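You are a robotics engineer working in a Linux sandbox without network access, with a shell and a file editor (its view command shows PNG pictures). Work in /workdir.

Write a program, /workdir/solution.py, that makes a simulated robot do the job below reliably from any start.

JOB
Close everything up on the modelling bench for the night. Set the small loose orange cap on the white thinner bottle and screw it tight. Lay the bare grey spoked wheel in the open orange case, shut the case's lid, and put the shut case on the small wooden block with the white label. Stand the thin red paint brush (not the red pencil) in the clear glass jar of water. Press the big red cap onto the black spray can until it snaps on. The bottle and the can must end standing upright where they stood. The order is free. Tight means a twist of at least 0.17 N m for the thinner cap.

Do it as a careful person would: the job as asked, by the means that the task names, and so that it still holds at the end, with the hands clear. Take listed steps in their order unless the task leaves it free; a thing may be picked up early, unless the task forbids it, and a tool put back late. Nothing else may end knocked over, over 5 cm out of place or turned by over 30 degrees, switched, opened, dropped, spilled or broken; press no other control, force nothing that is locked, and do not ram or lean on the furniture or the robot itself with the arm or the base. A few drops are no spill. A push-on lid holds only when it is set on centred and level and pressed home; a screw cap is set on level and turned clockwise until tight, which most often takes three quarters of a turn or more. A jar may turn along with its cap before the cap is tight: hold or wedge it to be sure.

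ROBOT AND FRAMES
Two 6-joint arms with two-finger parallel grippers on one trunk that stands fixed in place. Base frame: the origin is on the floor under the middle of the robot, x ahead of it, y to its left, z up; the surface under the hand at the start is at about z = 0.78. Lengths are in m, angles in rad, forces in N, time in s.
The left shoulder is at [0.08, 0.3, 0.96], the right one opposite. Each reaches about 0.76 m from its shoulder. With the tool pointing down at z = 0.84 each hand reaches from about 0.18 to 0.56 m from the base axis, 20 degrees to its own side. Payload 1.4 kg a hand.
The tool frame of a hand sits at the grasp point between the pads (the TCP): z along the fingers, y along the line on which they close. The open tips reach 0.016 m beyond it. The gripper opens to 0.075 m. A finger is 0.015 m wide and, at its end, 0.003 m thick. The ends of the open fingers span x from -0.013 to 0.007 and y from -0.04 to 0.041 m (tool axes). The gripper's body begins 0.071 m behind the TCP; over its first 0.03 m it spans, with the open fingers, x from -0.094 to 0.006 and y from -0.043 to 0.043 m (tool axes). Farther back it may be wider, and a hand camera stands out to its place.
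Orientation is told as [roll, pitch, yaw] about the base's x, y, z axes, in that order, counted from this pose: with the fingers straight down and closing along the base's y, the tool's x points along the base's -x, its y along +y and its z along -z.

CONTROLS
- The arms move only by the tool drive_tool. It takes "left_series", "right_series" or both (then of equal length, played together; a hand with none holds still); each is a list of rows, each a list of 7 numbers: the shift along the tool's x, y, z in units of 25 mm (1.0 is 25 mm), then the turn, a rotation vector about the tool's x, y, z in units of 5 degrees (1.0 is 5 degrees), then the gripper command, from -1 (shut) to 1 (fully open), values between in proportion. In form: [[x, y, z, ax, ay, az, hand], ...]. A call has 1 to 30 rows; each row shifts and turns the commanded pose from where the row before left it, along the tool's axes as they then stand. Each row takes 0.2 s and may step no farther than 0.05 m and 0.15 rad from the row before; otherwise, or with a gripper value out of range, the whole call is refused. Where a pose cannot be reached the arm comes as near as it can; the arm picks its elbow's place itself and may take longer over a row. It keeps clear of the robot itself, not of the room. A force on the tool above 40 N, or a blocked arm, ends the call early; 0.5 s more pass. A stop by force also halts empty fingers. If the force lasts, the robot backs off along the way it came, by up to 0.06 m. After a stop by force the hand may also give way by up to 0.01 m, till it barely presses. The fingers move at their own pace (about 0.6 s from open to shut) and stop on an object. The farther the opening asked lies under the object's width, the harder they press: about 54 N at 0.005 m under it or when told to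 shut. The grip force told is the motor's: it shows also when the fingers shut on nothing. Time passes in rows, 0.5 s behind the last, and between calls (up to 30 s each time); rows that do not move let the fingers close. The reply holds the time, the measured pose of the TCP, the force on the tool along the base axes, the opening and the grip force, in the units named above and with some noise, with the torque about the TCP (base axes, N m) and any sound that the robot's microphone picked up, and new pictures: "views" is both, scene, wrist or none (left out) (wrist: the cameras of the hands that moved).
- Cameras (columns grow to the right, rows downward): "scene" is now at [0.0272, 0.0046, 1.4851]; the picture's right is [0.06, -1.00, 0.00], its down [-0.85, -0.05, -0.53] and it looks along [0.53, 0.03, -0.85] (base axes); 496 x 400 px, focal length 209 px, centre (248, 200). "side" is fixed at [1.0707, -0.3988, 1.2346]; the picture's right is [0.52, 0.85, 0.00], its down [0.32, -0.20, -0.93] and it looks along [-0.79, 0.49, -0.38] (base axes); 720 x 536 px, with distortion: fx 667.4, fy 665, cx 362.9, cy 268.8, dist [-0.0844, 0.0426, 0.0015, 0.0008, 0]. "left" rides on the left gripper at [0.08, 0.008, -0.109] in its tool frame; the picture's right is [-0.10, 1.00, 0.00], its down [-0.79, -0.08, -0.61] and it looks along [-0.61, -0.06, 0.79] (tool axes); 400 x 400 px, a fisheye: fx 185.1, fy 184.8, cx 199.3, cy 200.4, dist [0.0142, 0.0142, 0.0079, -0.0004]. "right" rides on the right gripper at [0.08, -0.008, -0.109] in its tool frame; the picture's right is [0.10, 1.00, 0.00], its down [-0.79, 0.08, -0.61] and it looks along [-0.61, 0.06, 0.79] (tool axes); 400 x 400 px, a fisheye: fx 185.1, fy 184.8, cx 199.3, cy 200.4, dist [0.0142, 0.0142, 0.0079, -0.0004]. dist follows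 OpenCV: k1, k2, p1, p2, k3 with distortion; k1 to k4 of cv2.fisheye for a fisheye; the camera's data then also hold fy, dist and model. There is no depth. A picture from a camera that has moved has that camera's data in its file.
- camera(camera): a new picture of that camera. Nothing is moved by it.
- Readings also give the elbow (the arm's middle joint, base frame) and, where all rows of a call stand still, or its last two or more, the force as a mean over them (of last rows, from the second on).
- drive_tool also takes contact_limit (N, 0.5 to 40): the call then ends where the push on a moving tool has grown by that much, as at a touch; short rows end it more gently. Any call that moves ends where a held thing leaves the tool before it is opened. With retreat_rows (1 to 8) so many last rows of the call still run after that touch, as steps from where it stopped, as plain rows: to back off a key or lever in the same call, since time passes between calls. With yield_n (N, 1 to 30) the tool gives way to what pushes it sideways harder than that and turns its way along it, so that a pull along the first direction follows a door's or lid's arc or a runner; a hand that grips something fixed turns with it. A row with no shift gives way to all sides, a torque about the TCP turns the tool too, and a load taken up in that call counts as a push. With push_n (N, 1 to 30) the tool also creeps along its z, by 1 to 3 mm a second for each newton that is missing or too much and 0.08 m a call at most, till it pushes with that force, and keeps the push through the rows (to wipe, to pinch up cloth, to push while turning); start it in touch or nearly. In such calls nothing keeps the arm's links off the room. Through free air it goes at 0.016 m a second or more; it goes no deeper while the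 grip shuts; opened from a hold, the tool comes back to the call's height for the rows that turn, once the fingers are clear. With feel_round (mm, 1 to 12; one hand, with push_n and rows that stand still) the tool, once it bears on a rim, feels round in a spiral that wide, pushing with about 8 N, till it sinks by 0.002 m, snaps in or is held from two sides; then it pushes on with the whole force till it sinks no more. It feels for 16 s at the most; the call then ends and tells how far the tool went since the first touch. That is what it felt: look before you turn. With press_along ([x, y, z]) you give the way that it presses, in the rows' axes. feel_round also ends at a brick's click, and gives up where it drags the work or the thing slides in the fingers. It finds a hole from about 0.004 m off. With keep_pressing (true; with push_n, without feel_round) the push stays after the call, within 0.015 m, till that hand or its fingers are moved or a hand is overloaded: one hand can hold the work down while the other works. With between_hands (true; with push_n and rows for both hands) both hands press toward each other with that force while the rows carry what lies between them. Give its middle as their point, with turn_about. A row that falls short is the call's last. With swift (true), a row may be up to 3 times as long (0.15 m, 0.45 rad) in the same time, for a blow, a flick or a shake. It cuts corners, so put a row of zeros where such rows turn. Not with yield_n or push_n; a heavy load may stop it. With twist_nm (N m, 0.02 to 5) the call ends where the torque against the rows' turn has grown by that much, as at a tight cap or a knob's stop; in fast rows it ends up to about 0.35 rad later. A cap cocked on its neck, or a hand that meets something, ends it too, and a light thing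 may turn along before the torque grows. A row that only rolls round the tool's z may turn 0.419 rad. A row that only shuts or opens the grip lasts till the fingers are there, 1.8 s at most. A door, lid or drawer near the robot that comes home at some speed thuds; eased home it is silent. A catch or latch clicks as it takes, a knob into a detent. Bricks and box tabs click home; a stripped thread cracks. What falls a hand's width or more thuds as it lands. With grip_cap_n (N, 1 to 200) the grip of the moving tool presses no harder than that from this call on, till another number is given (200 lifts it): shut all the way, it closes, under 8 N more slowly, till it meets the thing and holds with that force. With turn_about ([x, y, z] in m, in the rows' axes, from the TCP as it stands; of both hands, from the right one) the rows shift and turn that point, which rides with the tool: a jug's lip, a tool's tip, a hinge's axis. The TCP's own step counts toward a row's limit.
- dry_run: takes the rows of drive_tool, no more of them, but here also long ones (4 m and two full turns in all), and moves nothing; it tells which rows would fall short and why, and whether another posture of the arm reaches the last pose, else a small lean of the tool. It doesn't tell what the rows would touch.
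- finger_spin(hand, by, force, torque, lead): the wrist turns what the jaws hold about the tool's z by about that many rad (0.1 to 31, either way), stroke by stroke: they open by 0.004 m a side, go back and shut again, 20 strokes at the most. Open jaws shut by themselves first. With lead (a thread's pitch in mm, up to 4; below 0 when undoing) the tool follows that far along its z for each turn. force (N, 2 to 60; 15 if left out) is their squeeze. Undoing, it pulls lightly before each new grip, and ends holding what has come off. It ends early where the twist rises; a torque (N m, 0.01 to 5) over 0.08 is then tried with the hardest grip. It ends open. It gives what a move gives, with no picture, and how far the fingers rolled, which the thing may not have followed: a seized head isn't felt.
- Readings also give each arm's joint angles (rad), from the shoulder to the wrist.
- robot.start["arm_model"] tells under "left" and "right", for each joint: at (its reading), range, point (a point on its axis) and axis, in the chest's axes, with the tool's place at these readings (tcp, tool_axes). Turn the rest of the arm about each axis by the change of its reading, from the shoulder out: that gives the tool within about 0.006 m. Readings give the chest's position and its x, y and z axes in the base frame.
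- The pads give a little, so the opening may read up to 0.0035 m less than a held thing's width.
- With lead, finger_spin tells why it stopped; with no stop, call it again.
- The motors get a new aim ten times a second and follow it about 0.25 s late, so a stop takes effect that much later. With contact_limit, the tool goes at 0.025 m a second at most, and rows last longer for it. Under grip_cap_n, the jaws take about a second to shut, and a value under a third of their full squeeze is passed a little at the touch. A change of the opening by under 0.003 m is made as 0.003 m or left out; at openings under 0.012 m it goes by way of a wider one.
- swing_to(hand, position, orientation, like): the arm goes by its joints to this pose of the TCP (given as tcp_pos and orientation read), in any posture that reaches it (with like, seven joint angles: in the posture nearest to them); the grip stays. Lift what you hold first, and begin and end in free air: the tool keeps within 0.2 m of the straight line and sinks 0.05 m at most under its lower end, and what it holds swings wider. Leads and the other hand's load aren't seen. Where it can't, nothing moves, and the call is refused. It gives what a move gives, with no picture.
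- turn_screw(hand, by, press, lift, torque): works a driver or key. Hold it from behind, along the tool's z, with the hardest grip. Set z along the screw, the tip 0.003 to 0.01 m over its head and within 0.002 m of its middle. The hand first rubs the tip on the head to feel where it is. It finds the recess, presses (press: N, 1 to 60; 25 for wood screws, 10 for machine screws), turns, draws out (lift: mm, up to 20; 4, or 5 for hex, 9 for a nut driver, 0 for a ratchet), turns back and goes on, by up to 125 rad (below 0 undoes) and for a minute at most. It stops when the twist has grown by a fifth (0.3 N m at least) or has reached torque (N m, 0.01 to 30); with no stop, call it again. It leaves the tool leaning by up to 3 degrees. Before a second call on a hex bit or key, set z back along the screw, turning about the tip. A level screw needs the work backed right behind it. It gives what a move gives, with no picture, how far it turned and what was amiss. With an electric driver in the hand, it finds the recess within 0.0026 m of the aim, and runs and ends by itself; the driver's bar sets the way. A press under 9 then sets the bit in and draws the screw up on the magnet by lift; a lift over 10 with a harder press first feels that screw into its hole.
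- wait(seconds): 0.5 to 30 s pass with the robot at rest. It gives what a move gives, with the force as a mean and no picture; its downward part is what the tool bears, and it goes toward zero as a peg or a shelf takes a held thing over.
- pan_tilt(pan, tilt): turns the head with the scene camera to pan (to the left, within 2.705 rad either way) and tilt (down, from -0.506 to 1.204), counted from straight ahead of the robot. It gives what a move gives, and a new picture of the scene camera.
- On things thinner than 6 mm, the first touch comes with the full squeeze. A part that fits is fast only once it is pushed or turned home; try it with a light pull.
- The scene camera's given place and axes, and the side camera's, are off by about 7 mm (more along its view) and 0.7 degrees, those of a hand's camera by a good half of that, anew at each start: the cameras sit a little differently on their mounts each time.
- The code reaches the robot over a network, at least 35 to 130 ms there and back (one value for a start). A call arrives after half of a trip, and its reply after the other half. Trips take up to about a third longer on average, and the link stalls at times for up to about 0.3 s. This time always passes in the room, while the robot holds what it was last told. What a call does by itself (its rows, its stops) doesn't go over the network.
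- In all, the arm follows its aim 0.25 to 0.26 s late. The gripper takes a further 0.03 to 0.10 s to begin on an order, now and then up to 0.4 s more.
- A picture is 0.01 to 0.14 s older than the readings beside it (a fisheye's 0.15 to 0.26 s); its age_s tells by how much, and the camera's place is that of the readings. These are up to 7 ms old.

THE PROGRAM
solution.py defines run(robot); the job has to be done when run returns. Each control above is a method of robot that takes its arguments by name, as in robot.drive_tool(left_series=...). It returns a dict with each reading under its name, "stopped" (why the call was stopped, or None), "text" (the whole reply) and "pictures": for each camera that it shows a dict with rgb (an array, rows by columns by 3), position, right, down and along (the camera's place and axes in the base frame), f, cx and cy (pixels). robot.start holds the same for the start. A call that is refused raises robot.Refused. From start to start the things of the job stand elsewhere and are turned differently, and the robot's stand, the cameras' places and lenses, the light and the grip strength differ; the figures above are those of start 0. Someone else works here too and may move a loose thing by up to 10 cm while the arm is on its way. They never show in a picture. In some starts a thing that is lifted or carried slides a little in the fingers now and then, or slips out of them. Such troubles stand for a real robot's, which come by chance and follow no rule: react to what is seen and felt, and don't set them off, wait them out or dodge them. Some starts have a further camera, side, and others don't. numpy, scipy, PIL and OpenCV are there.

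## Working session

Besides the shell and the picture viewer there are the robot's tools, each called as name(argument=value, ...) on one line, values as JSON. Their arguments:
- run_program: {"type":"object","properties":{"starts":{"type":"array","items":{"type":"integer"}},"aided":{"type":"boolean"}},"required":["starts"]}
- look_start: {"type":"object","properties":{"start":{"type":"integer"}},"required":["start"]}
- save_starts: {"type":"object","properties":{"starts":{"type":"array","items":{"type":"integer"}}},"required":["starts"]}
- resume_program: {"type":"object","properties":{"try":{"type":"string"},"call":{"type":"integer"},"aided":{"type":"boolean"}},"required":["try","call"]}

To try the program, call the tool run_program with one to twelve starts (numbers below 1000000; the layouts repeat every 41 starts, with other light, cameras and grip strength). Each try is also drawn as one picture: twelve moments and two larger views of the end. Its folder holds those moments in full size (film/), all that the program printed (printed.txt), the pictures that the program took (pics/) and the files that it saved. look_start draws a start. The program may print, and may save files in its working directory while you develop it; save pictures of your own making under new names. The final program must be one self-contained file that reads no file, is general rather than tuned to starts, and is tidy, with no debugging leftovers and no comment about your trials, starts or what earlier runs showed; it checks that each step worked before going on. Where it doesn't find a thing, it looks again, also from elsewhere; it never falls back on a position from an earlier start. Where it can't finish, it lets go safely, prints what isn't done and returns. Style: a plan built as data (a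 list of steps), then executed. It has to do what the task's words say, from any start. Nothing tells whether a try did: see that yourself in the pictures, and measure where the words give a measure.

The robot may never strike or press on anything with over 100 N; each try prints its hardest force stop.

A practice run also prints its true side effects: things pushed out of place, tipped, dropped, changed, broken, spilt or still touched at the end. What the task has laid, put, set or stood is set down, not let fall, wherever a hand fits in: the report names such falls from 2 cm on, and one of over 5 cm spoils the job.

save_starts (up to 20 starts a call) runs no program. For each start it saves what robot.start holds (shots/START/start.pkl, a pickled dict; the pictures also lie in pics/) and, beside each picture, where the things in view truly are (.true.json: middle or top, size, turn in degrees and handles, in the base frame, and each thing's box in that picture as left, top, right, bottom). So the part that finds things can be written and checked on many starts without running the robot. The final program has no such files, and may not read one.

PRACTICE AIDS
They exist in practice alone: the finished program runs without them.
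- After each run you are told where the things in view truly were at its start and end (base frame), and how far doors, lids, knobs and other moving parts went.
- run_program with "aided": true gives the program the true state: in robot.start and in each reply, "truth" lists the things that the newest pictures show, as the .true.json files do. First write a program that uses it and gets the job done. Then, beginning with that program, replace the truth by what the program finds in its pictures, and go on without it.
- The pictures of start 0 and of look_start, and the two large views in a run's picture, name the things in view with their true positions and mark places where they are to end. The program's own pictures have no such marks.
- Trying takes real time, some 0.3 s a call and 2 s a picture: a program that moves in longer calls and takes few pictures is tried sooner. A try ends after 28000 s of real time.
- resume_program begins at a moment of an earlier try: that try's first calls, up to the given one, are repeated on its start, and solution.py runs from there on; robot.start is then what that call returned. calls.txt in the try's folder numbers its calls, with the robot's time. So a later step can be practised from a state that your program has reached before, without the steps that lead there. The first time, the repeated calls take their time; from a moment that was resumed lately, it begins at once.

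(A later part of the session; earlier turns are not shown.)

```bash
cd /workdir && python3 dev/sum.py 026 2>&1 | head -120 && wc -l src/*
```

```text
026_start43 cap z892 red z953 bottle 6 can 1 blk 0 jar 0 tw [0.3, 0.31, 0.39, 0.56] 5 gap [-1.6] lid ['0.29'] brush ['0.87'] Fmax 14#298 {} stock STOP row 7 (left): the held thing left the tool;    TROUBLE stopped in row 7 (left hand): the held thing left the tool; the commanded pose is now the measured one
026_start44 cap z892 red z953 bottle 6 can 0 blk 0 jar 0 tw [0.22, 0.29, 0.33, 0.41] 4 gap [-2.1] lid ['0.17'] brush ['0.86'] Fmax 13#232 {'hwheel': 0.49, 'brush': 0.65} stock red paint br moved 64 @t455 TROUBLE the brush is not where it was
026_start45 cap z892 red z953 bottle 4 can 0 blk 0 jar 0 tw [0.28, 0.3, 0.4, 0.49] 5 gap [-1.6] lid ['0.21'] brush ['0.69'] Fmax 15#275 {'brush': 0.27} stock red paint br moved 57 @t497 TROUBLE the brush is not where it was
026_start46 cap z892 red z953 bottle 8 can 0 blk 0 jar 0 tw [0.18, 0.27, 0.3, 0.46] 4 gap [-2.2] lid ['0.13'] brush ['0.80'] Fmax 15#198 {} stock
026_start48 cap z892 red z953 bottle 2 can 1 blk 0 jar 0 tw [0.18, 0.33, 0.41] 3 gap [0.9] lid ['0.12'] brush ['0.76'] Fmax 15#225 {} stock
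026_start49 cap z892 red z953 bottle 5 can 1 blk 0 jar 0 tw [0.17, 0.27, 0.29, 0.4] 4 gap [0.9] lid ['0.34'] brush ['0.56'] Fmax 15#287 {'jar': 0.69} stock
026_start50 cap z892 red z953 bottle 7 can 0 blk 0 jar 0 tw [0.18, 0.3, 0.31, 0.47] 4 gap [1.3] lid ['0.13'] brush ['0.86'] Fmax 15#214 {} stock
026_start51 cap z892 red z953 bottle 2 can 1 blk 0 jar 0 tw [0.14, 0.27, 0.29, 0.46] 4 gap [-1.0] lid ['0.14'] brush ['0.71'] Fmax 15#227 {} stock
026_start54 cap z892 red z953 bottle 6 can 1 blk 0 jar 0 tw [0.23, 0.28, 0.31, 0.42] 4 gap [0.2] lid ['0.26'] brush ['0.91'] Fmax 13#427 {} stock red paint br moved 57 @t824 TROUBLE the right hand does not get to the case TROUBLE the right hand does not get to the case TROUBLE the cap is not between the fingers TROUBLE the right hand does not get to the case
026_start55 cap z892 red z953 bottle 2 can 0 blk 0 jar 0 tw [0.2, 0.41] 2 gap [-2.8] lid ['0.06'] brush ['0.93'] Fmax 16#219 {} stock
026_start57 cap z892 red z953 bottle 0 can 0 blk 0 jar 0 tw [0.27, 0.3, 0.33, 0.48] 5 gap [-2.3] lid ['0.10'] brush ['0.92'] Fmax 14#247 {} stock
026_start58 cap z892 red z953 bottle 1 can 0 blk 0 jar 0 tw [0.22, 0.3, 0.31, 0.46] 4 gap [-2.9] lid ['0.32'] brush ['0.94'] Fmax 16#302 {'red cap': 0.46} stock STOP row 5 (right): the held thing left the tool;    TROUBLE stopped in row 5 (right hand): the held thing left the tool; the commanded pose is now the measured one
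  139 src/a_geom.py
  246 src/b_view.py
  171 src/c_things.py
  219 src/c_u_sight.py
  480 src/d_hand.py
  539 src/e_jobs.py
  100 src/f_plan.py
 1894 total
```

```bash
cd /workdir && cat src/e_jobs.py
```

```text
# ---------------------------------------------------------------- choosing grasps and ways

AROUND = np.radians(np.arange(0, 360, 10))
HOVER = 0.05
TIP = np.array([-0.003, 0, 0.016])                    # the ends of the shut fingers, in the tool's frame
FLAT = {"brush": 1.0, "wheel": 0.5}                   # what is taken with the fingertips on the bench, and how firmly
CRAMPED = 5.0                                         # the cost of a way that may graze something


def grasp(point, tilt, depth, yaw=0.0):
    """A tool pose in a thing's frame that pinches it at a point, so far beyond the TCP."""
    return frame(point, pointing(yaw, np.radians(tilt))) @ frame([0.003, 0, -depth])


def turned(T, angles):
    """A pose turned about its own z."""
    return T @ frame(np.zeros(3), spin(2, angles))


def column(poses, height):
    """Poses with the vertical way down to them."""
    return np.array([shifted(poses, UP * height * s) for s in (0, 0.2, 0.5, 1)])


def best_way(rig, hand, ways, width, ignore=(), cost=0.0, limit=np.inf, load=None):
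    """The cost and the number of the way (second axis) that a hand follows with the most ease and room."""
    q = hand.joints_for(ways)
    slack = hand.arm.slack(q).min(0)
    strain = 4 * np.maximum(0.25 - slack, 0) + 0.2 * np.abs(q[0, :, 4]) + 0.1 * np.abs(q[0, :, 5])
    for posture in hand.shunned:
        strain += 3 * np.exp(-((q - posture) ** 2).sum(-1) / 0.3 ** 2).max(0)
    cost = cost + np.where(slack > 0.04, strain, np.inf)
    best, number = limit, None
    for part in np.array_split(np.argsort(cost), len(cost) // 8 + 1):
        part = part[cost[part] < best]
        if not len(part):
            break
        room = rig.clearances(hand, q[:, part], width, load, ignore, floor=BENCH - 0.03).min((0, 2))
        total = cost[part] + np.interp(room, [-0.003, 0.003, 0.005, 0.015, 0.025], [12, CRAMPED, 2, 0.5, 0], left=np.inf)
        if total.min() < best:
            best, number = total.min(), part[np.argmin(total)]
    return (np.inf, None) if number is None else (best, number)


class Carry:
    """How a thing may be carried: grasps with their costs, and a function that gives the thing's ways into its target."""

    def __init__(self, thing, grasps, opening, ways, target=None, costs=0.0, force=200, width=None):
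        self.thing, self.grasps, self.opening, self.force, self.width = thing, grasps, opening, force, width or thing.width
        self.ways, self.target, self.costs = ways, target, costs

    def choose(self, rig):
        """Settle on a hand, a grasp and a way, and tell their cost. A round thing's frame is turned to suit the grasp."""
        thing, best = self.thing, (np.inf,)
        starts = turned(thing.T, AROUND if thing.round else [0.0])
        for hand in rig.hands:
            for G, cost in self.grasps:
                total, start = best_way(rig, hand, column(starts @ G, HOVER), self.opening, (thing,), cost, best[0])
                if start is not None:
                    total, way = self.best_goal(rig, hand, G, total, best[0])
                    if way is not None:
                        best = total, hand, G, starts[start], way
        if len(best) > 1:
            _, self.hand, self.G, thing.T, self.way = best
            log('plan', thing.name, '%.2f' % best[0], self.hand.side, 'q', np.degrees(self.hand.joints_for(thing.T @ self.G)).round(), np.degrees(self.hand.joints_for(self.goal() @ self.G)).round())
        return best[0]

    def best_goal(self, rig, hand, G, cost=0.0, limit=np.inf):
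        ignore = [thing for thing in rig.things.values() if thing is self.target or self.thing in (thing, thing.base)]
        return best_way(rig, hand, self.ways() @ G, self.width + 0.008, ignore, cost + self.costs, limit, apply(inverse(G), self.thing.outline))

    def goal(self, stage=0):
        return self.ways()[stage, self.way]

    def tool(self, T):
        """The tool's pose that puts the held thing at T."""
        return T @ inverse(self.hand.hold)

    def pick(self, rig):
        """Take the thing from where it lies, and lift it."""
        thing = self.thing
        for _ in range(4):
            check(self.choose(rig) < np.inf, "no way to carry the " + thing.name)
            hand, G, expected = self.hand, self.G, thing.T
            rig.park(rig.other(hand))
            hand.opening = self.opening
            rig.travel(hand, shifted(thing.T @ G, UP * HOVER))
            rig.look(hand, thing)
            if near(expected, thing.T) and hand.slack(column(thing.T @ G, HOVER)).min() > 0.02:
                break
        else:
            raise Trouble("the %s does not keep its place" % thing.name)
        check(any(self.pinch(rig, force) for force in (7, 12, 16)), "the %s is not between the fingers" % thing.name)
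        hand.take(thing, inverse(G)[1, 3])
        thing.base = None
        rig.slide(hand, shifted(hand.pose, UP * 0.015), 0.005)
        rig.look(hand, thing)
        rig.slide(hand, shifted(hand.pose, UP * (HOVER - 0.015)))

    def pinch(self, rig, force):
        """Go down to the thing and shut the fingers. A flat thing is caught only with the fingertips pressed on the bench."""
        thing, hand, G = self.thing, self.hand, self.G
        tips = (G @ [*TIP, 1])[2]
        above = thing.points[:, 2].max() - tips + 0.012
        rig.line_up(hand, lambda: shifted(thing.T @ G, UP * above), [thing])
        if thing.name in FLAT:
            rig.slide(hand, thing.T @ G, 0.005)
            rig.press(hand, thing.T @ G, TIP, 0, FLAT[thing.name] * force, rest=1)
        else:
            rig.line_up(hand, lambda: thing.T @ G, [thing], 0.003)
        rig.grip(hand, 0, self.force)
        if max(self.width - 0.005, 0.4 * self.width) < hand.width < 1.05 * self.width + 0.0018:
            return True
        rig.grip(hand, self.opening)
        rig.slide(hand, shifted(thing.T @ G, UP * above), 0.008)
        rig.look(hand, thing)
        return False

    def bring(self, rig):
        """Carry the thing to the beginning of its way into the target, wherever that now is."""
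        for _ in range(4):
            _, self.way = self.best_goal(rig, self.hand, inverse(self.hand.hold))
            if self.way is None:
                raise Trouble("no way on with the " + self.thing.name)
            expected = self.goal(-1)
            rig.travel(self.hand, self.tool(expected))
            rig.look(self.hand, *filter(None, (self.thing, self.target)))
            if near(expected, self.goal(-1)) and self.hand.slack(self.tool(self.ways()[:, self.way])).min() > 0.01:
                return
        raise Trouble("no steady way on with the " + self.thing.name)

    def set_down(self, rig):
        """Lower the thing until it rests at its goal."""
        rig.slide(self.hand, self.tool(shifted(self.goal(), -0.002 * UP)), 0.004, rest=1)
        return self.thing.place[2] - self.goal()[2, 3] < 0.004


def release(rig, hand, opening, rise):
    rig.grip(hand, opening)
    hand.load = None
    rig.slide(hand, shifted(hand.pose, UP * rise), 0.008)


def confirm(rig, thing):
    host = rig.things[SEATS[thing.name][0]]
    check(rig.seated(thing), "the %s has not stayed on the %s" % (thing.name, host.name))
    thing.base = host


def spots_around(place):
    """Poses on the open part of the bench about a place, and what their distance from it costs."""
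    middle = np.r_[np.clip(place[0], 0.3, 0.5), place[1], BENCH]
    spots = [middle + [x, y, 0] for x in (-0.12, -0.06, 0, 0.06) for y in (-0.12, -0.06, 0, 0.06, 0.12) if 0.26 < middle[0] + x < 0.51]
    poses = turned(frame(spots)[:, None], AROUND[::2]).reshape(-1, 4, 4)
    return poses, 4 * np.linalg.norm(poses[:, :3, 3] - place, axis=1)


def inspect(rig, point, *things, hands=None):
    """Look at things from a viewpoint of their own, with a point of them well ahead of the fingers."""
    poses = np.array([grasp(point, tilt, depth, yaw) for depth in (0.13, 0.17) for tilt in (10, 25, 40, 55) for yaw in AROUND[::2]])
    targets = point + 0.02 * np.vstack([np.eye(3), -np.eye(3)])
    shapes = [(thing.looks, thing.T) for thing in rig.things.values() if thing.T is not None and thing not in things
              and all(thing is not hand.load for hand in rig.hands)]
    costs = np.array([6 * hidden(eye, targets, shapes).mean() for eye in apply(poses, CAMERA_BALLS[:1, :3])[:, 0]])
    costs += 0.5 * (1 + poses[:, 2, 2])
    plans = [(*best_way(rig, hand, poses[None], hand.width, cost=costs, load=hand.cargo), hand)
             for hand in hands or rig.hands]
    _, k, hand = min(plans, key=lambda plan: plan[0])
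    if k is None:
        raise NoWay("no viewpoint for the " + things[0].name)
    rig.park(rig.other(hand))
    rig.travel(hand, poses[k])
    check(rig.look(hand, *things), "the %s does not show" % things[0].name)
    return hand


def make_room(rig, job, bearable, thing, grasps, width, cost_of_yaw):
    """If a carry would be awkward, first take a thing by a thin part and lay it on a free spot nearby, turned more handily."""
    cost, opening = job.choose(rig), width + 0.025
    if cost < bearable:
        return
    poses, costs = spots_around(thing.place)
    costs = costs + cost_of_yaw(np.arctan2(poses[:, 1, 0], poses[:, 0, 0]))
    carry = Carry(thing, grasps, opening, lambda: column(poses, 0.03), costs=costs, width=width)
    if carry.choose(rig) < cost:
        carry.pick(rig)
        carry.bring(rig)
        carry.set_down(rig)
        release(rig, carry.hand, opening, HOVER)
        rig.look(carry.hand, thing)


# ---------------------------------------------------------------- the thinner

RIM = 0.116
HOLD = grasp((0, 0, 0.067), 70, 0.003)                # the left hand on the bottle
LIFT = 0.014
STROKE = np.radians(22)
TIGHT = 0.40                                          # as the motors tell it, whose friction may be 0.15 N m of that


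def hooking(x, z, lean):
    """The cap over the bottle's rim: shifted, and leaning about the inner edge at its back."""
    return frame([x - 0.011, 0, z], spin(1, -np.radians(lean))) @ frame([0.011, 0, 0])


def set_thinner_cap(rig):
    """The cap fits closely, so it is hooked over the rim aslant and then rolled level."""
    cap, bottle = rig.things["orange cap"], rig.things["bottle"]
    marks = np.array([hooking(0, -0.011, 0), hooking(0, 0.03, 0), hooking(-0.005, -0.002, 25), hooking(-0.005, 0.03, 25)])

    def rims():
        return turned(frame(bottle.place + UP * RIM), AROUND)

    def at(x, z, lean):
        return carry.tool(rims()[carry.way] @ hooking(x, z, lean))

    def seated():
        offset = cap.place - bottle.place
        return offset[2] < RIM - 0.0045 and np.linalg.norm(offset[:2]) < 0.006

    carry = Carry(cap, [(grasp((0, 0, 0.009), tilt, 0.010), tilt / 40) for tilt in (0, 10, 20, 30)], 0.05,
                  lambda: rims() @ marks[:, None], bottle)
    carry.pick(rig)
    carry.bring(rig)
    hand = carry.hand
    for ahead, low in np.array([(4.5, -4), (6, -5.5), (3.5, -2.5), (7, -7), (5, -4)]) / 1000:
        rig.line_up(hand, lambda: at(ahead - 0.0095, 0.006, 25), [cap, bottle])
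        rig.line_up(hand, lambda: at(ahead - 0.0095, low + 0.001, 25), [cap, bottle])
        way = [at(ahead - back, low, 25) for back in (0.007, 0.0045, 0.002, 0)]
        way += [at(ahead, low, lean) for lean in np.linspace(25, 0, 11)[1:]]
        way += [at(share * ahead, low - deeper, 0) for share, deeper in ((0.75, 0.002), (0.5, 0.004), (0, 0.006), (0, 0.007))]
        rig.drive({hand: hand.joints_for(np.array(way))}, rest=2)
        rig.look(hand, cap, bottle)
        if seated():
            release(rig, hand, 0.045, 0.03)
            rig.look(hand, bottle, cap)
            return confirm(rig, cap)
        rig.slide(hand, at(0, 0.012, 0), 0.004)
    raise Trouble("the cap does not go over the bottle's rim")


def way_to_cap(lean):
    """Poses by which the right hand comes to the cap, leaning away from the left hand."""
    G = grasp((0, 0, 0.116), -lean, 0.010)
    return np.array([shifted(grasp((0, 0, 0.116), 12 - lean, 0.010), [0.04, 0, 0.045]), shifted(G, [0.004, 0, 0.022]), G])


def plan_hold(rig):
    """The left hand's heading to the bottle, how far it moves it for the right hand to reach the cap, and that hand's way."""
    cap, bottle = rig.things["orange cap"], rig.things["bottle"]
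    holder, hand = rig.hands
    back = np.zeros(3) if bottle.home is None else (bottle.home - bottle.place) * [1, 1, 0]
    shifts = [UP * LIFT * back.any()] + [[d * np.cos(a), d * np.sin(a), LIFT] for d in (0.03, 0.06, 0.09, 0.12) for a in np.radians([130, 160, 190, 220])]
    stands = turned(frame(bottle.place), AROUND)
    load, leans = apply(inverse(HOLD), bottle.outline), (9, 13, 17, 21, 25)
    best = (np.inf,)
    for shift in np.array(shifts):
        works = shifted(stands, shift)
        _, middles, radii = holder.balls(holder.joints_for(works @ HOLD) - holder.zero)
        costs = []
        for lean in leans:
            way = way_to_cap(lean)
            q = hand.joints_for(np.array([works @ G for G in way] + [turned(works, a) @ way[-1] for a in (STROKE, -STROKE)]))
            slack = hand.arm.slack(q).min(0)
            # The robot keeps the right camera off the left wrist, and goes by its readings in that.
            camera = apply(hand.arm.forward(q), CAMERA_BALLS[:1, :3]) + holder.base
            room = (np.linalg.norm(camera - middles, axis=-1) - radii).min((0, 2)) - CAMERA_BALLS[0, 3]
            cost = 3 * np.maximum(0.15 - slack, 0) + 100 * np.maximum(0.044 + 0.008 * len(hand.shunned) - room, 0) + lean / 100
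            costs.append(np.where(slack > 0.03, cost, np.inf))
        cost = np.min(costs, 0) + 10 * np.linalg.norm(shift) + 0.5 * shift.any()
        ways = [stands @ HOLD @ frame([0, 0, -away]) for away in (0, 0.035, 0.07)]
        ways += [shifted(stands @ HOLD, by) for by in (shift, (shift + back) / 2, back)]
        total, k = best_way(rig, holder, np.array(ways), OPEN, (bottle, cap), cost, best[0], load)
        if k is not None:
            best = total, AROUND[k], shift, way_to_cap(leans[np.argmin(costs, 0)[k]])
    check(len(best) > 1, "no way to hold the bottle")
    log('screw plan %.2f' % best[0], np.degrees(best[1]).round(), best[2], 'lean', np.degrees(np.arcsin(best[3][2, 0, 2])).round())
    return best[1:]


def holds_bottle(rig):
    return abs(rig.hands[0].width - rig.things["bottle"].width) < 0.003


def tighten(rig, heading, way):
    """The right hand turns the cap, stroke by stroke, until it is tight."""
    cap = rig.things["orange cap"]
    holder, hand = rig.hands

    def axis(angle=0.0):
        return turned(frame(cap.place - UP * 0.107), heading + angle)

    def angle():
        R = (inverse(axis()) @ hand.pose @ inverse(way[-1]))[:3, :3]
        return np.arctan2(R[1, 0], R[0, 0])

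    def turn_to(end, step, **options):
        angles = np.linspace(angle(), end, int(abs(end - angle()) / step) + 2)[1:]
        return rig.drive({hand: hand.joints_for(axis(angles) @ way[-1])}, **options)

    def twist():
        """The twist on the cap, as a mean of what both hands bear."""
        readings = []
        for _ in range(3):
            rig.stay(hand, 1)
            readings.append(hand.torque[2] - holder.torque[2])
        log('   twist', np.array(readings) / 2, hand.torque[2], holder.torque[2], holder.width * 1e3)
        return np.mean(readings) / 2

    def stroke():
        """One turn of the cap. Tells whether it is tight."""
        check(holds_bottle(rig), "the bottle slips in the fingers")
        turn_to(STROKE, 0.11)
        rig.settle(hand, axis(STROKE) @ way[-1], 0.002)
        rig.grip(hand, 0)
        check(abs(hand.width - cap.width) < 0.004, "the cap is not between the fingers")
        turn_to(-STROKE, 0.07, twist_nm=0.3)
        for aim in np.arange(angle(), -STROKE, -0.04)[1:]:
            check(holds_bottle(rig), "the bottle slips in the fingers")
            rig.drive({hand: hand.joints_for(axis([aim]) @ way[-1])}, rest=2)
            if twist() > TIGHT:
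                return True
        return False

    hand.opening = 0.04
    rig.travel(hand, axis() @ way[0])
    try:
        rig.look(hand, cap)
        for G in way[1:]:
            rig.line_up(hand, lambda: axis() @ G, [cap])
        for _ in range(20):
            cap.fast = stroke()
            if cap.fast:
                turn_to(angle() + 0.02, 0.07)
                return
            rig.grip(hand, 0.036)
        raise Trouble("the cap does not get tight")
    finally:
        if gap(hand.pose, axis() @ way[-1])[0] < 0.035:
            rig.grip(hand, 0.04)
            turn_to(0, 0.11)
            for G in way[1::-1]:
                rig.slide(hand, axis() @ G)
        rig.park(hand)


def screw_thinner_cap(rig):
    """The left hand holds the bottle, within the right hand's reach, and stands it back in its place afterward."""
    cap, bottle, holder = rig.things["orange cap"], rig.things["bottle"], rig.hands[0]

    def held(away=0.0):
        return turned(frame(np.r_[bottle.place[:2], BENCH]), heading) @ HOLD @ frame([0, 0, -away])

    def move_to(T):
        rig.slide(holder, T, 0.006)
        rig.settle(holder, T, 0.002)
        bottle.T, cap.T = (shifted(pose, holder.pose[:3, 3] - start[:3, 3]) for pose in poses)
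        check(holds_bottle(rig), "the bottle has slipped out")

    for _ in range(3):
        heading, shift, way = plan_hold(rig)
        expected = held()
        holder.opening = OPEN
        rig.travel(holder, shifted(held(0.07), UP * 0.03))
        rig.look(holder, cap)
        if near(expected, held()):
            break
    for away in (0.04, 0):
        rig.line_up(holder, lambda: held(away), [cap], 0.003)
    rig.grip(holder, 0, 35)
    check(holds_bottle(rig), "the bottle is not between the fingers")
    start, poses = holder.pose, (bottle.T, cap.T)
    bottle.home = bottle.place if bottle.home is None else bottle.home
    home = shifted(start, (bottle.home - bottle.place) * [1, 1, 0])
    try:
        if shift.any():
            rig.slide(holder, shifted(start, UP * LIFT), 0.004)
            move_to(shifted(start, shift))
        tighten(rig, heading, way)
    finally:
        if holds_bottle(rig) and rig.hands[1].parked:
            if shift.any():
                rig.slide(holder, shifted(home, UP * LIFT), 0.008)
            move_to(home)
            bottle.home = None
            rig.grip(holder, OPEN)
            rig.slide(holder, shifted(home @ frame([0, 0, -0.07]), UP * 0.01), 0.008)
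    rig.look(holder, cap)


# ---------------------------------------------------------------- the wheel and its case

def lay_wheel(rig):
    wheel, case = rig.things["wheel"], rig.things["case"]
    check(rig.things["lid"].angle, "the case is shut")
    askew = np.radians(np.tile(np.arange(-20, 21, 5), 2))
    angles = askew + np.repeat([np.pi / 2, -np.pi / 2], 9)
    carry = Carry(wheel, [(grasp((0, 0, 0.0065), tilt, 0.011), abs(tilt) / 100) for tilt in range(-10, 45, 5)], OPEN,
                  lambda: column(turned(shifted(case.T, UP * 0.002), angles), 0.045), case, 10 * askew ** 2)
    walls = [(grasp(point, tilt, 0.008, yaw + back), tilt / 100) for tilt in (0, 15, 30, 45) for back in (0, np.pi)
             for point, yaw in (((0, -0.031, 0.016), 0), ((0.043, -0.015, 0.016), np.pi / 2), ((-0.043, -0.015, 0.016), np.pi / 2))]
    make_room(rig, carry, CRAMPED, case, walls, 0.0012, lambda yaw: 1 + np.sin(yaw))
    carry.pick(rig)
    carry.bring(rig)
    for _ in range(4):
        rig.line_up(carry.hand, lambda: carry.tool(shifted(carry.goal(), UP * 0.03)), [wheel, case], 0.0015)
        if carry.set_down(rig):
            release(rig, carry.hand, wheel.width + 0.008, 0.045)
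            rig.look(carry.hand, case, wheel)
            return confirm(rig, wheel)
    raise Trouble("the wheel does not go into the case")


def shut_case(rig):
    """The shut fingertips push the lid over and ease it down."""
    case, lid, wheel = rig.things["case"], rig.things["lid"], rig.things["wheel"]
    arc = [lid_frame(a) @ [0, -0.056, 0.0035, 1] for a in np.radians([*range(100, 12, -6), 12, 9, 6, 4, 2, 0, -2])]
    points = frame(np.array([arc[0] + [0, 0.024, 0.05, 0], arc[0] + [0, 0.024, 0, 0], *arc])[:, :3])
    tools = np.array([grasp((x, 0, 0), tilt, 0.016, yaw) for x in (0, -0.03, 0.03) for tilt in (-15, 0, 15, 30, 45) for yaw in AROUND[::2]])
    best = (np.inf,)
    for hand in rig.hands:
        ways = case.T @ points[:, None] @ tools
        room = rig.clearances(hand, hand.joints_for(ways[1]), 0.0).min(1)
        cost = np.where(room > 0.004, 60 * np.maximum(0.016 - room, 0), np.inf) + 15 * np.abs(apply(tools, TIP[None])[:, 0, 0]) + 2 * (1 + tools[:, 2, 2])
        total, k = best_way(rig, hand, ways[[0, 1, 6, 12, -1]], 0.0, (case, lid, wheel), cost, best[0])
        if k is not None:
            best = total, hand, tools[k]
    check(len(best) > 1, "no way to the case's lid")
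    _, hand, G = best
    log('lid plan', best[0], hand.side, np.degrees(hand.joints_for(case.T @ G)).round(), 'heading', np.degrees(np.arctan2(-G[1, 0], -G[0, 0])))
    rig.park(rig.other(hand))
    hand.opening, expected = 0.0, case.T
    rig.travel(hand, case.T @ points[0] @ G)
    rig.look(hand, case)
    check(near(expected, case.T), "the case has been moved")
    rig.slide(hand, case.T @ points[1] @ G, 0.008)
    rig.drive({hand: hand.paced(hand.joints_for(case.T @ points[2:] @ G), 0.012)})
    T = case.T @ points[-2] @ G
    rig.press(hand, T, TIP, 0, 9)
    left_open = hand.pose[2, 3] - T[2, 3]
    log('   lid gap', left_open * 1e3)
    rig.press(hand, T, TIP, 9, 0)
    rig.slide(hand, shifted(T, UP * 0.06))
    view = rig.wrist_view(hand)
    check(left_open < 0.009 and not rig.lid_shows(case.T, [view]), "the lid does not shut")
    lid.shut()
    rig.last_seen[wheel], wheel.T, wheel.fast = wheel.T, None, True
    rig.follow(case, view)


def put_case(rig):
    case, block = rig.things["case"], rig.things["block"]
    # The tab at the middle of the lid keeps the fingers toward the case's ends.
    grasps = [(grasp((x, 0, 0.012), tilt, 0.009, yaw), tilt / 100 + 30 * (abs(x) - 0.026))
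              for x in (-0.033, -0.026, 0.026, 0.033) for yaw in (0, np.pi) for tilt in (0, 10, 20, 30, 45)]
    carry = Carry(case, grasps, OPEN, lambda: column(turned(shifted(block.T, UP * 0.018), AROUND), 0.035), block,
                  np.abs(np.sin(2 * AROUND)) + 0.2 * np.abs(np.cos(AROUND)))
    carry.pick(rig)
    carry.bring(rig)
    carry.set_down(rig)
    release(rig, carry.hand, OPEN, HOVER)
    rig.look(carry.hand, case, block)
    confirm(rig, case)


# ---------------------------------------------------------------- the spray can

def cap_can(rig):
    cap, can = rig.things["red cap"], rig.things["can"]
    carry = Carry(cap, [(grasp((0, 0, 0.033), tilt, 0.008), abs(tilt - 35) / 60) for tilt in (5, 10, 15, 25, 35, 45, 55)], OPEN,
                  lambda: column(turned(frame(can.place + UP * 0.148), AROUND), 0.05), can, force=20)
    carry.pick(rig)
    carry.bring(rig)
    hand = carry.hand
    for _ in range(3):
        for height in (0.037, 0.02):
            rig.line_up(hand, lambda: carry.tool(shifted(carry.goal(), UP * height)), [cap, can])
        carry.set_down(rig)
        T, middle, force = carry.tool(carry.goal()), apply(hand.hold, np.array([[0, 0, 0.03]]))[0], 0
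        try:
            while "snap" not in rig.heard and force < 22:
                rig.press(hand, T, middle, force, force + 4)
                force += 4
            rig.press(hand, T, middle, force, 0)
        finally:
            if "snap" in rig.heard:
                hand.load, cap.base, cap.fast = None, can, True
        if cap.fast:
            release(rig, hand, OPEN, 0.045)
            rig.look(hand, cap)
            return confirm(rig, cap)
    raise Trouble("the red cap does not snap on")


# ---------------------------------------------------------------- the brush

def stand_brush(rig):
    brush, jar = rig.things["brush"], rig.things["jar"]
    if brush.T is None:
        return see_brush_standing(rig)
    leans = np.radians([0, 10, 20, 28])
    stands = [frame([-0.04 * np.tan(lean), 0, 0.006], spin(2, np.pi) @ spin(1, np.pi / 2 - lean)) @ frame([-0.085, 0, -0.0025]) for lean in leans]

    def ways():
        """The brush with its bristles on the jar's floor, leaning toward any heading, and drawn out from there."""
        poses = (turned(frame(jar.place), AROUND)[:, None] @ stands).reshape(-1, 4, 4)
        return np.array([poses @ frame([-out, 0, 0]) for out in (0, 0.05, 0.105)])

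    grasps = [(grasp((x, 0, 0.004), tilt, 0.013, np.pi), abs(tilt) / 40 + 5 * abs(x + 0.045))
              for x in (-0.07, -0.05, -0.03) for tilt in (-28, -14, 0, 14, 28)]
    carry = Carry(brush, grasps, 0.03, ways, jar, np.tile(np.abs(leans - 0.33), len(AROUND)))
    middles = [(grasp((0, 0, 0.004), tilt, 0.013, yaw), tilt / 40) for tilt in (0, 14, 28) for yaw in (0, np.pi)]
    make_room(rig, carry, CRAMPED / 2, brush, middles, 0.004, lambda yaw: 2 * (1 + np.cos(yaw)))
    carry.pick(rig)
    hand = inspect(rig, jar.place + UP * 0.03, jar, hands=[carry.hand])
    carry.bring(rig)
    rig.line_up(hand, lambda: carry.tool(carry.goal(-1)), [brush], 0.004)
    rig.slide(hand, carry.tool(carry.goal()), 0.008, rest=1)
    rig.grip(hand, 0.03)
    hand.load = None
    rig.grip(hand, OPEN)
    rig.slide(hand, shifted(hand.pose @ frame([0, 0, -0.05]), UP * 0.06))
    see_brush_standing(rig)


def see_brush_standing(rig):
    """The brush leans on the jar's rim, toward some heading."""
    brush, jar = rig.things["brush"], rig.things["jar"]
    view = rig.wrist_view(inspect(rig, jar.place + UP * 0.07, jar))
    leaning = frame([-0.024, 0, 0.006], spin(2, np.pi) @ spin(1, np.radians(61))) @ frame([-0.085, 0, -0.0025])
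    freedom = np.diag([0.005, 0.005, 0.003, 0.06, 0.06, 0.1])
    fits = [Fit(brush.looks[:1], T, freedom, [view], rig.blockers(brush)) for T in turned(frame(jar.place), AROUND) @ leaning]
    fit = max(fits, key=lambda fit: fit.worth)
    log('   standing brush %.2f %d' % (fit.support, fit.length))
    check(fit.support > 0.45, "the brush does not stand in the jar")
    brush.T, brush.base, brush.fast = fit.T, jar, True
```

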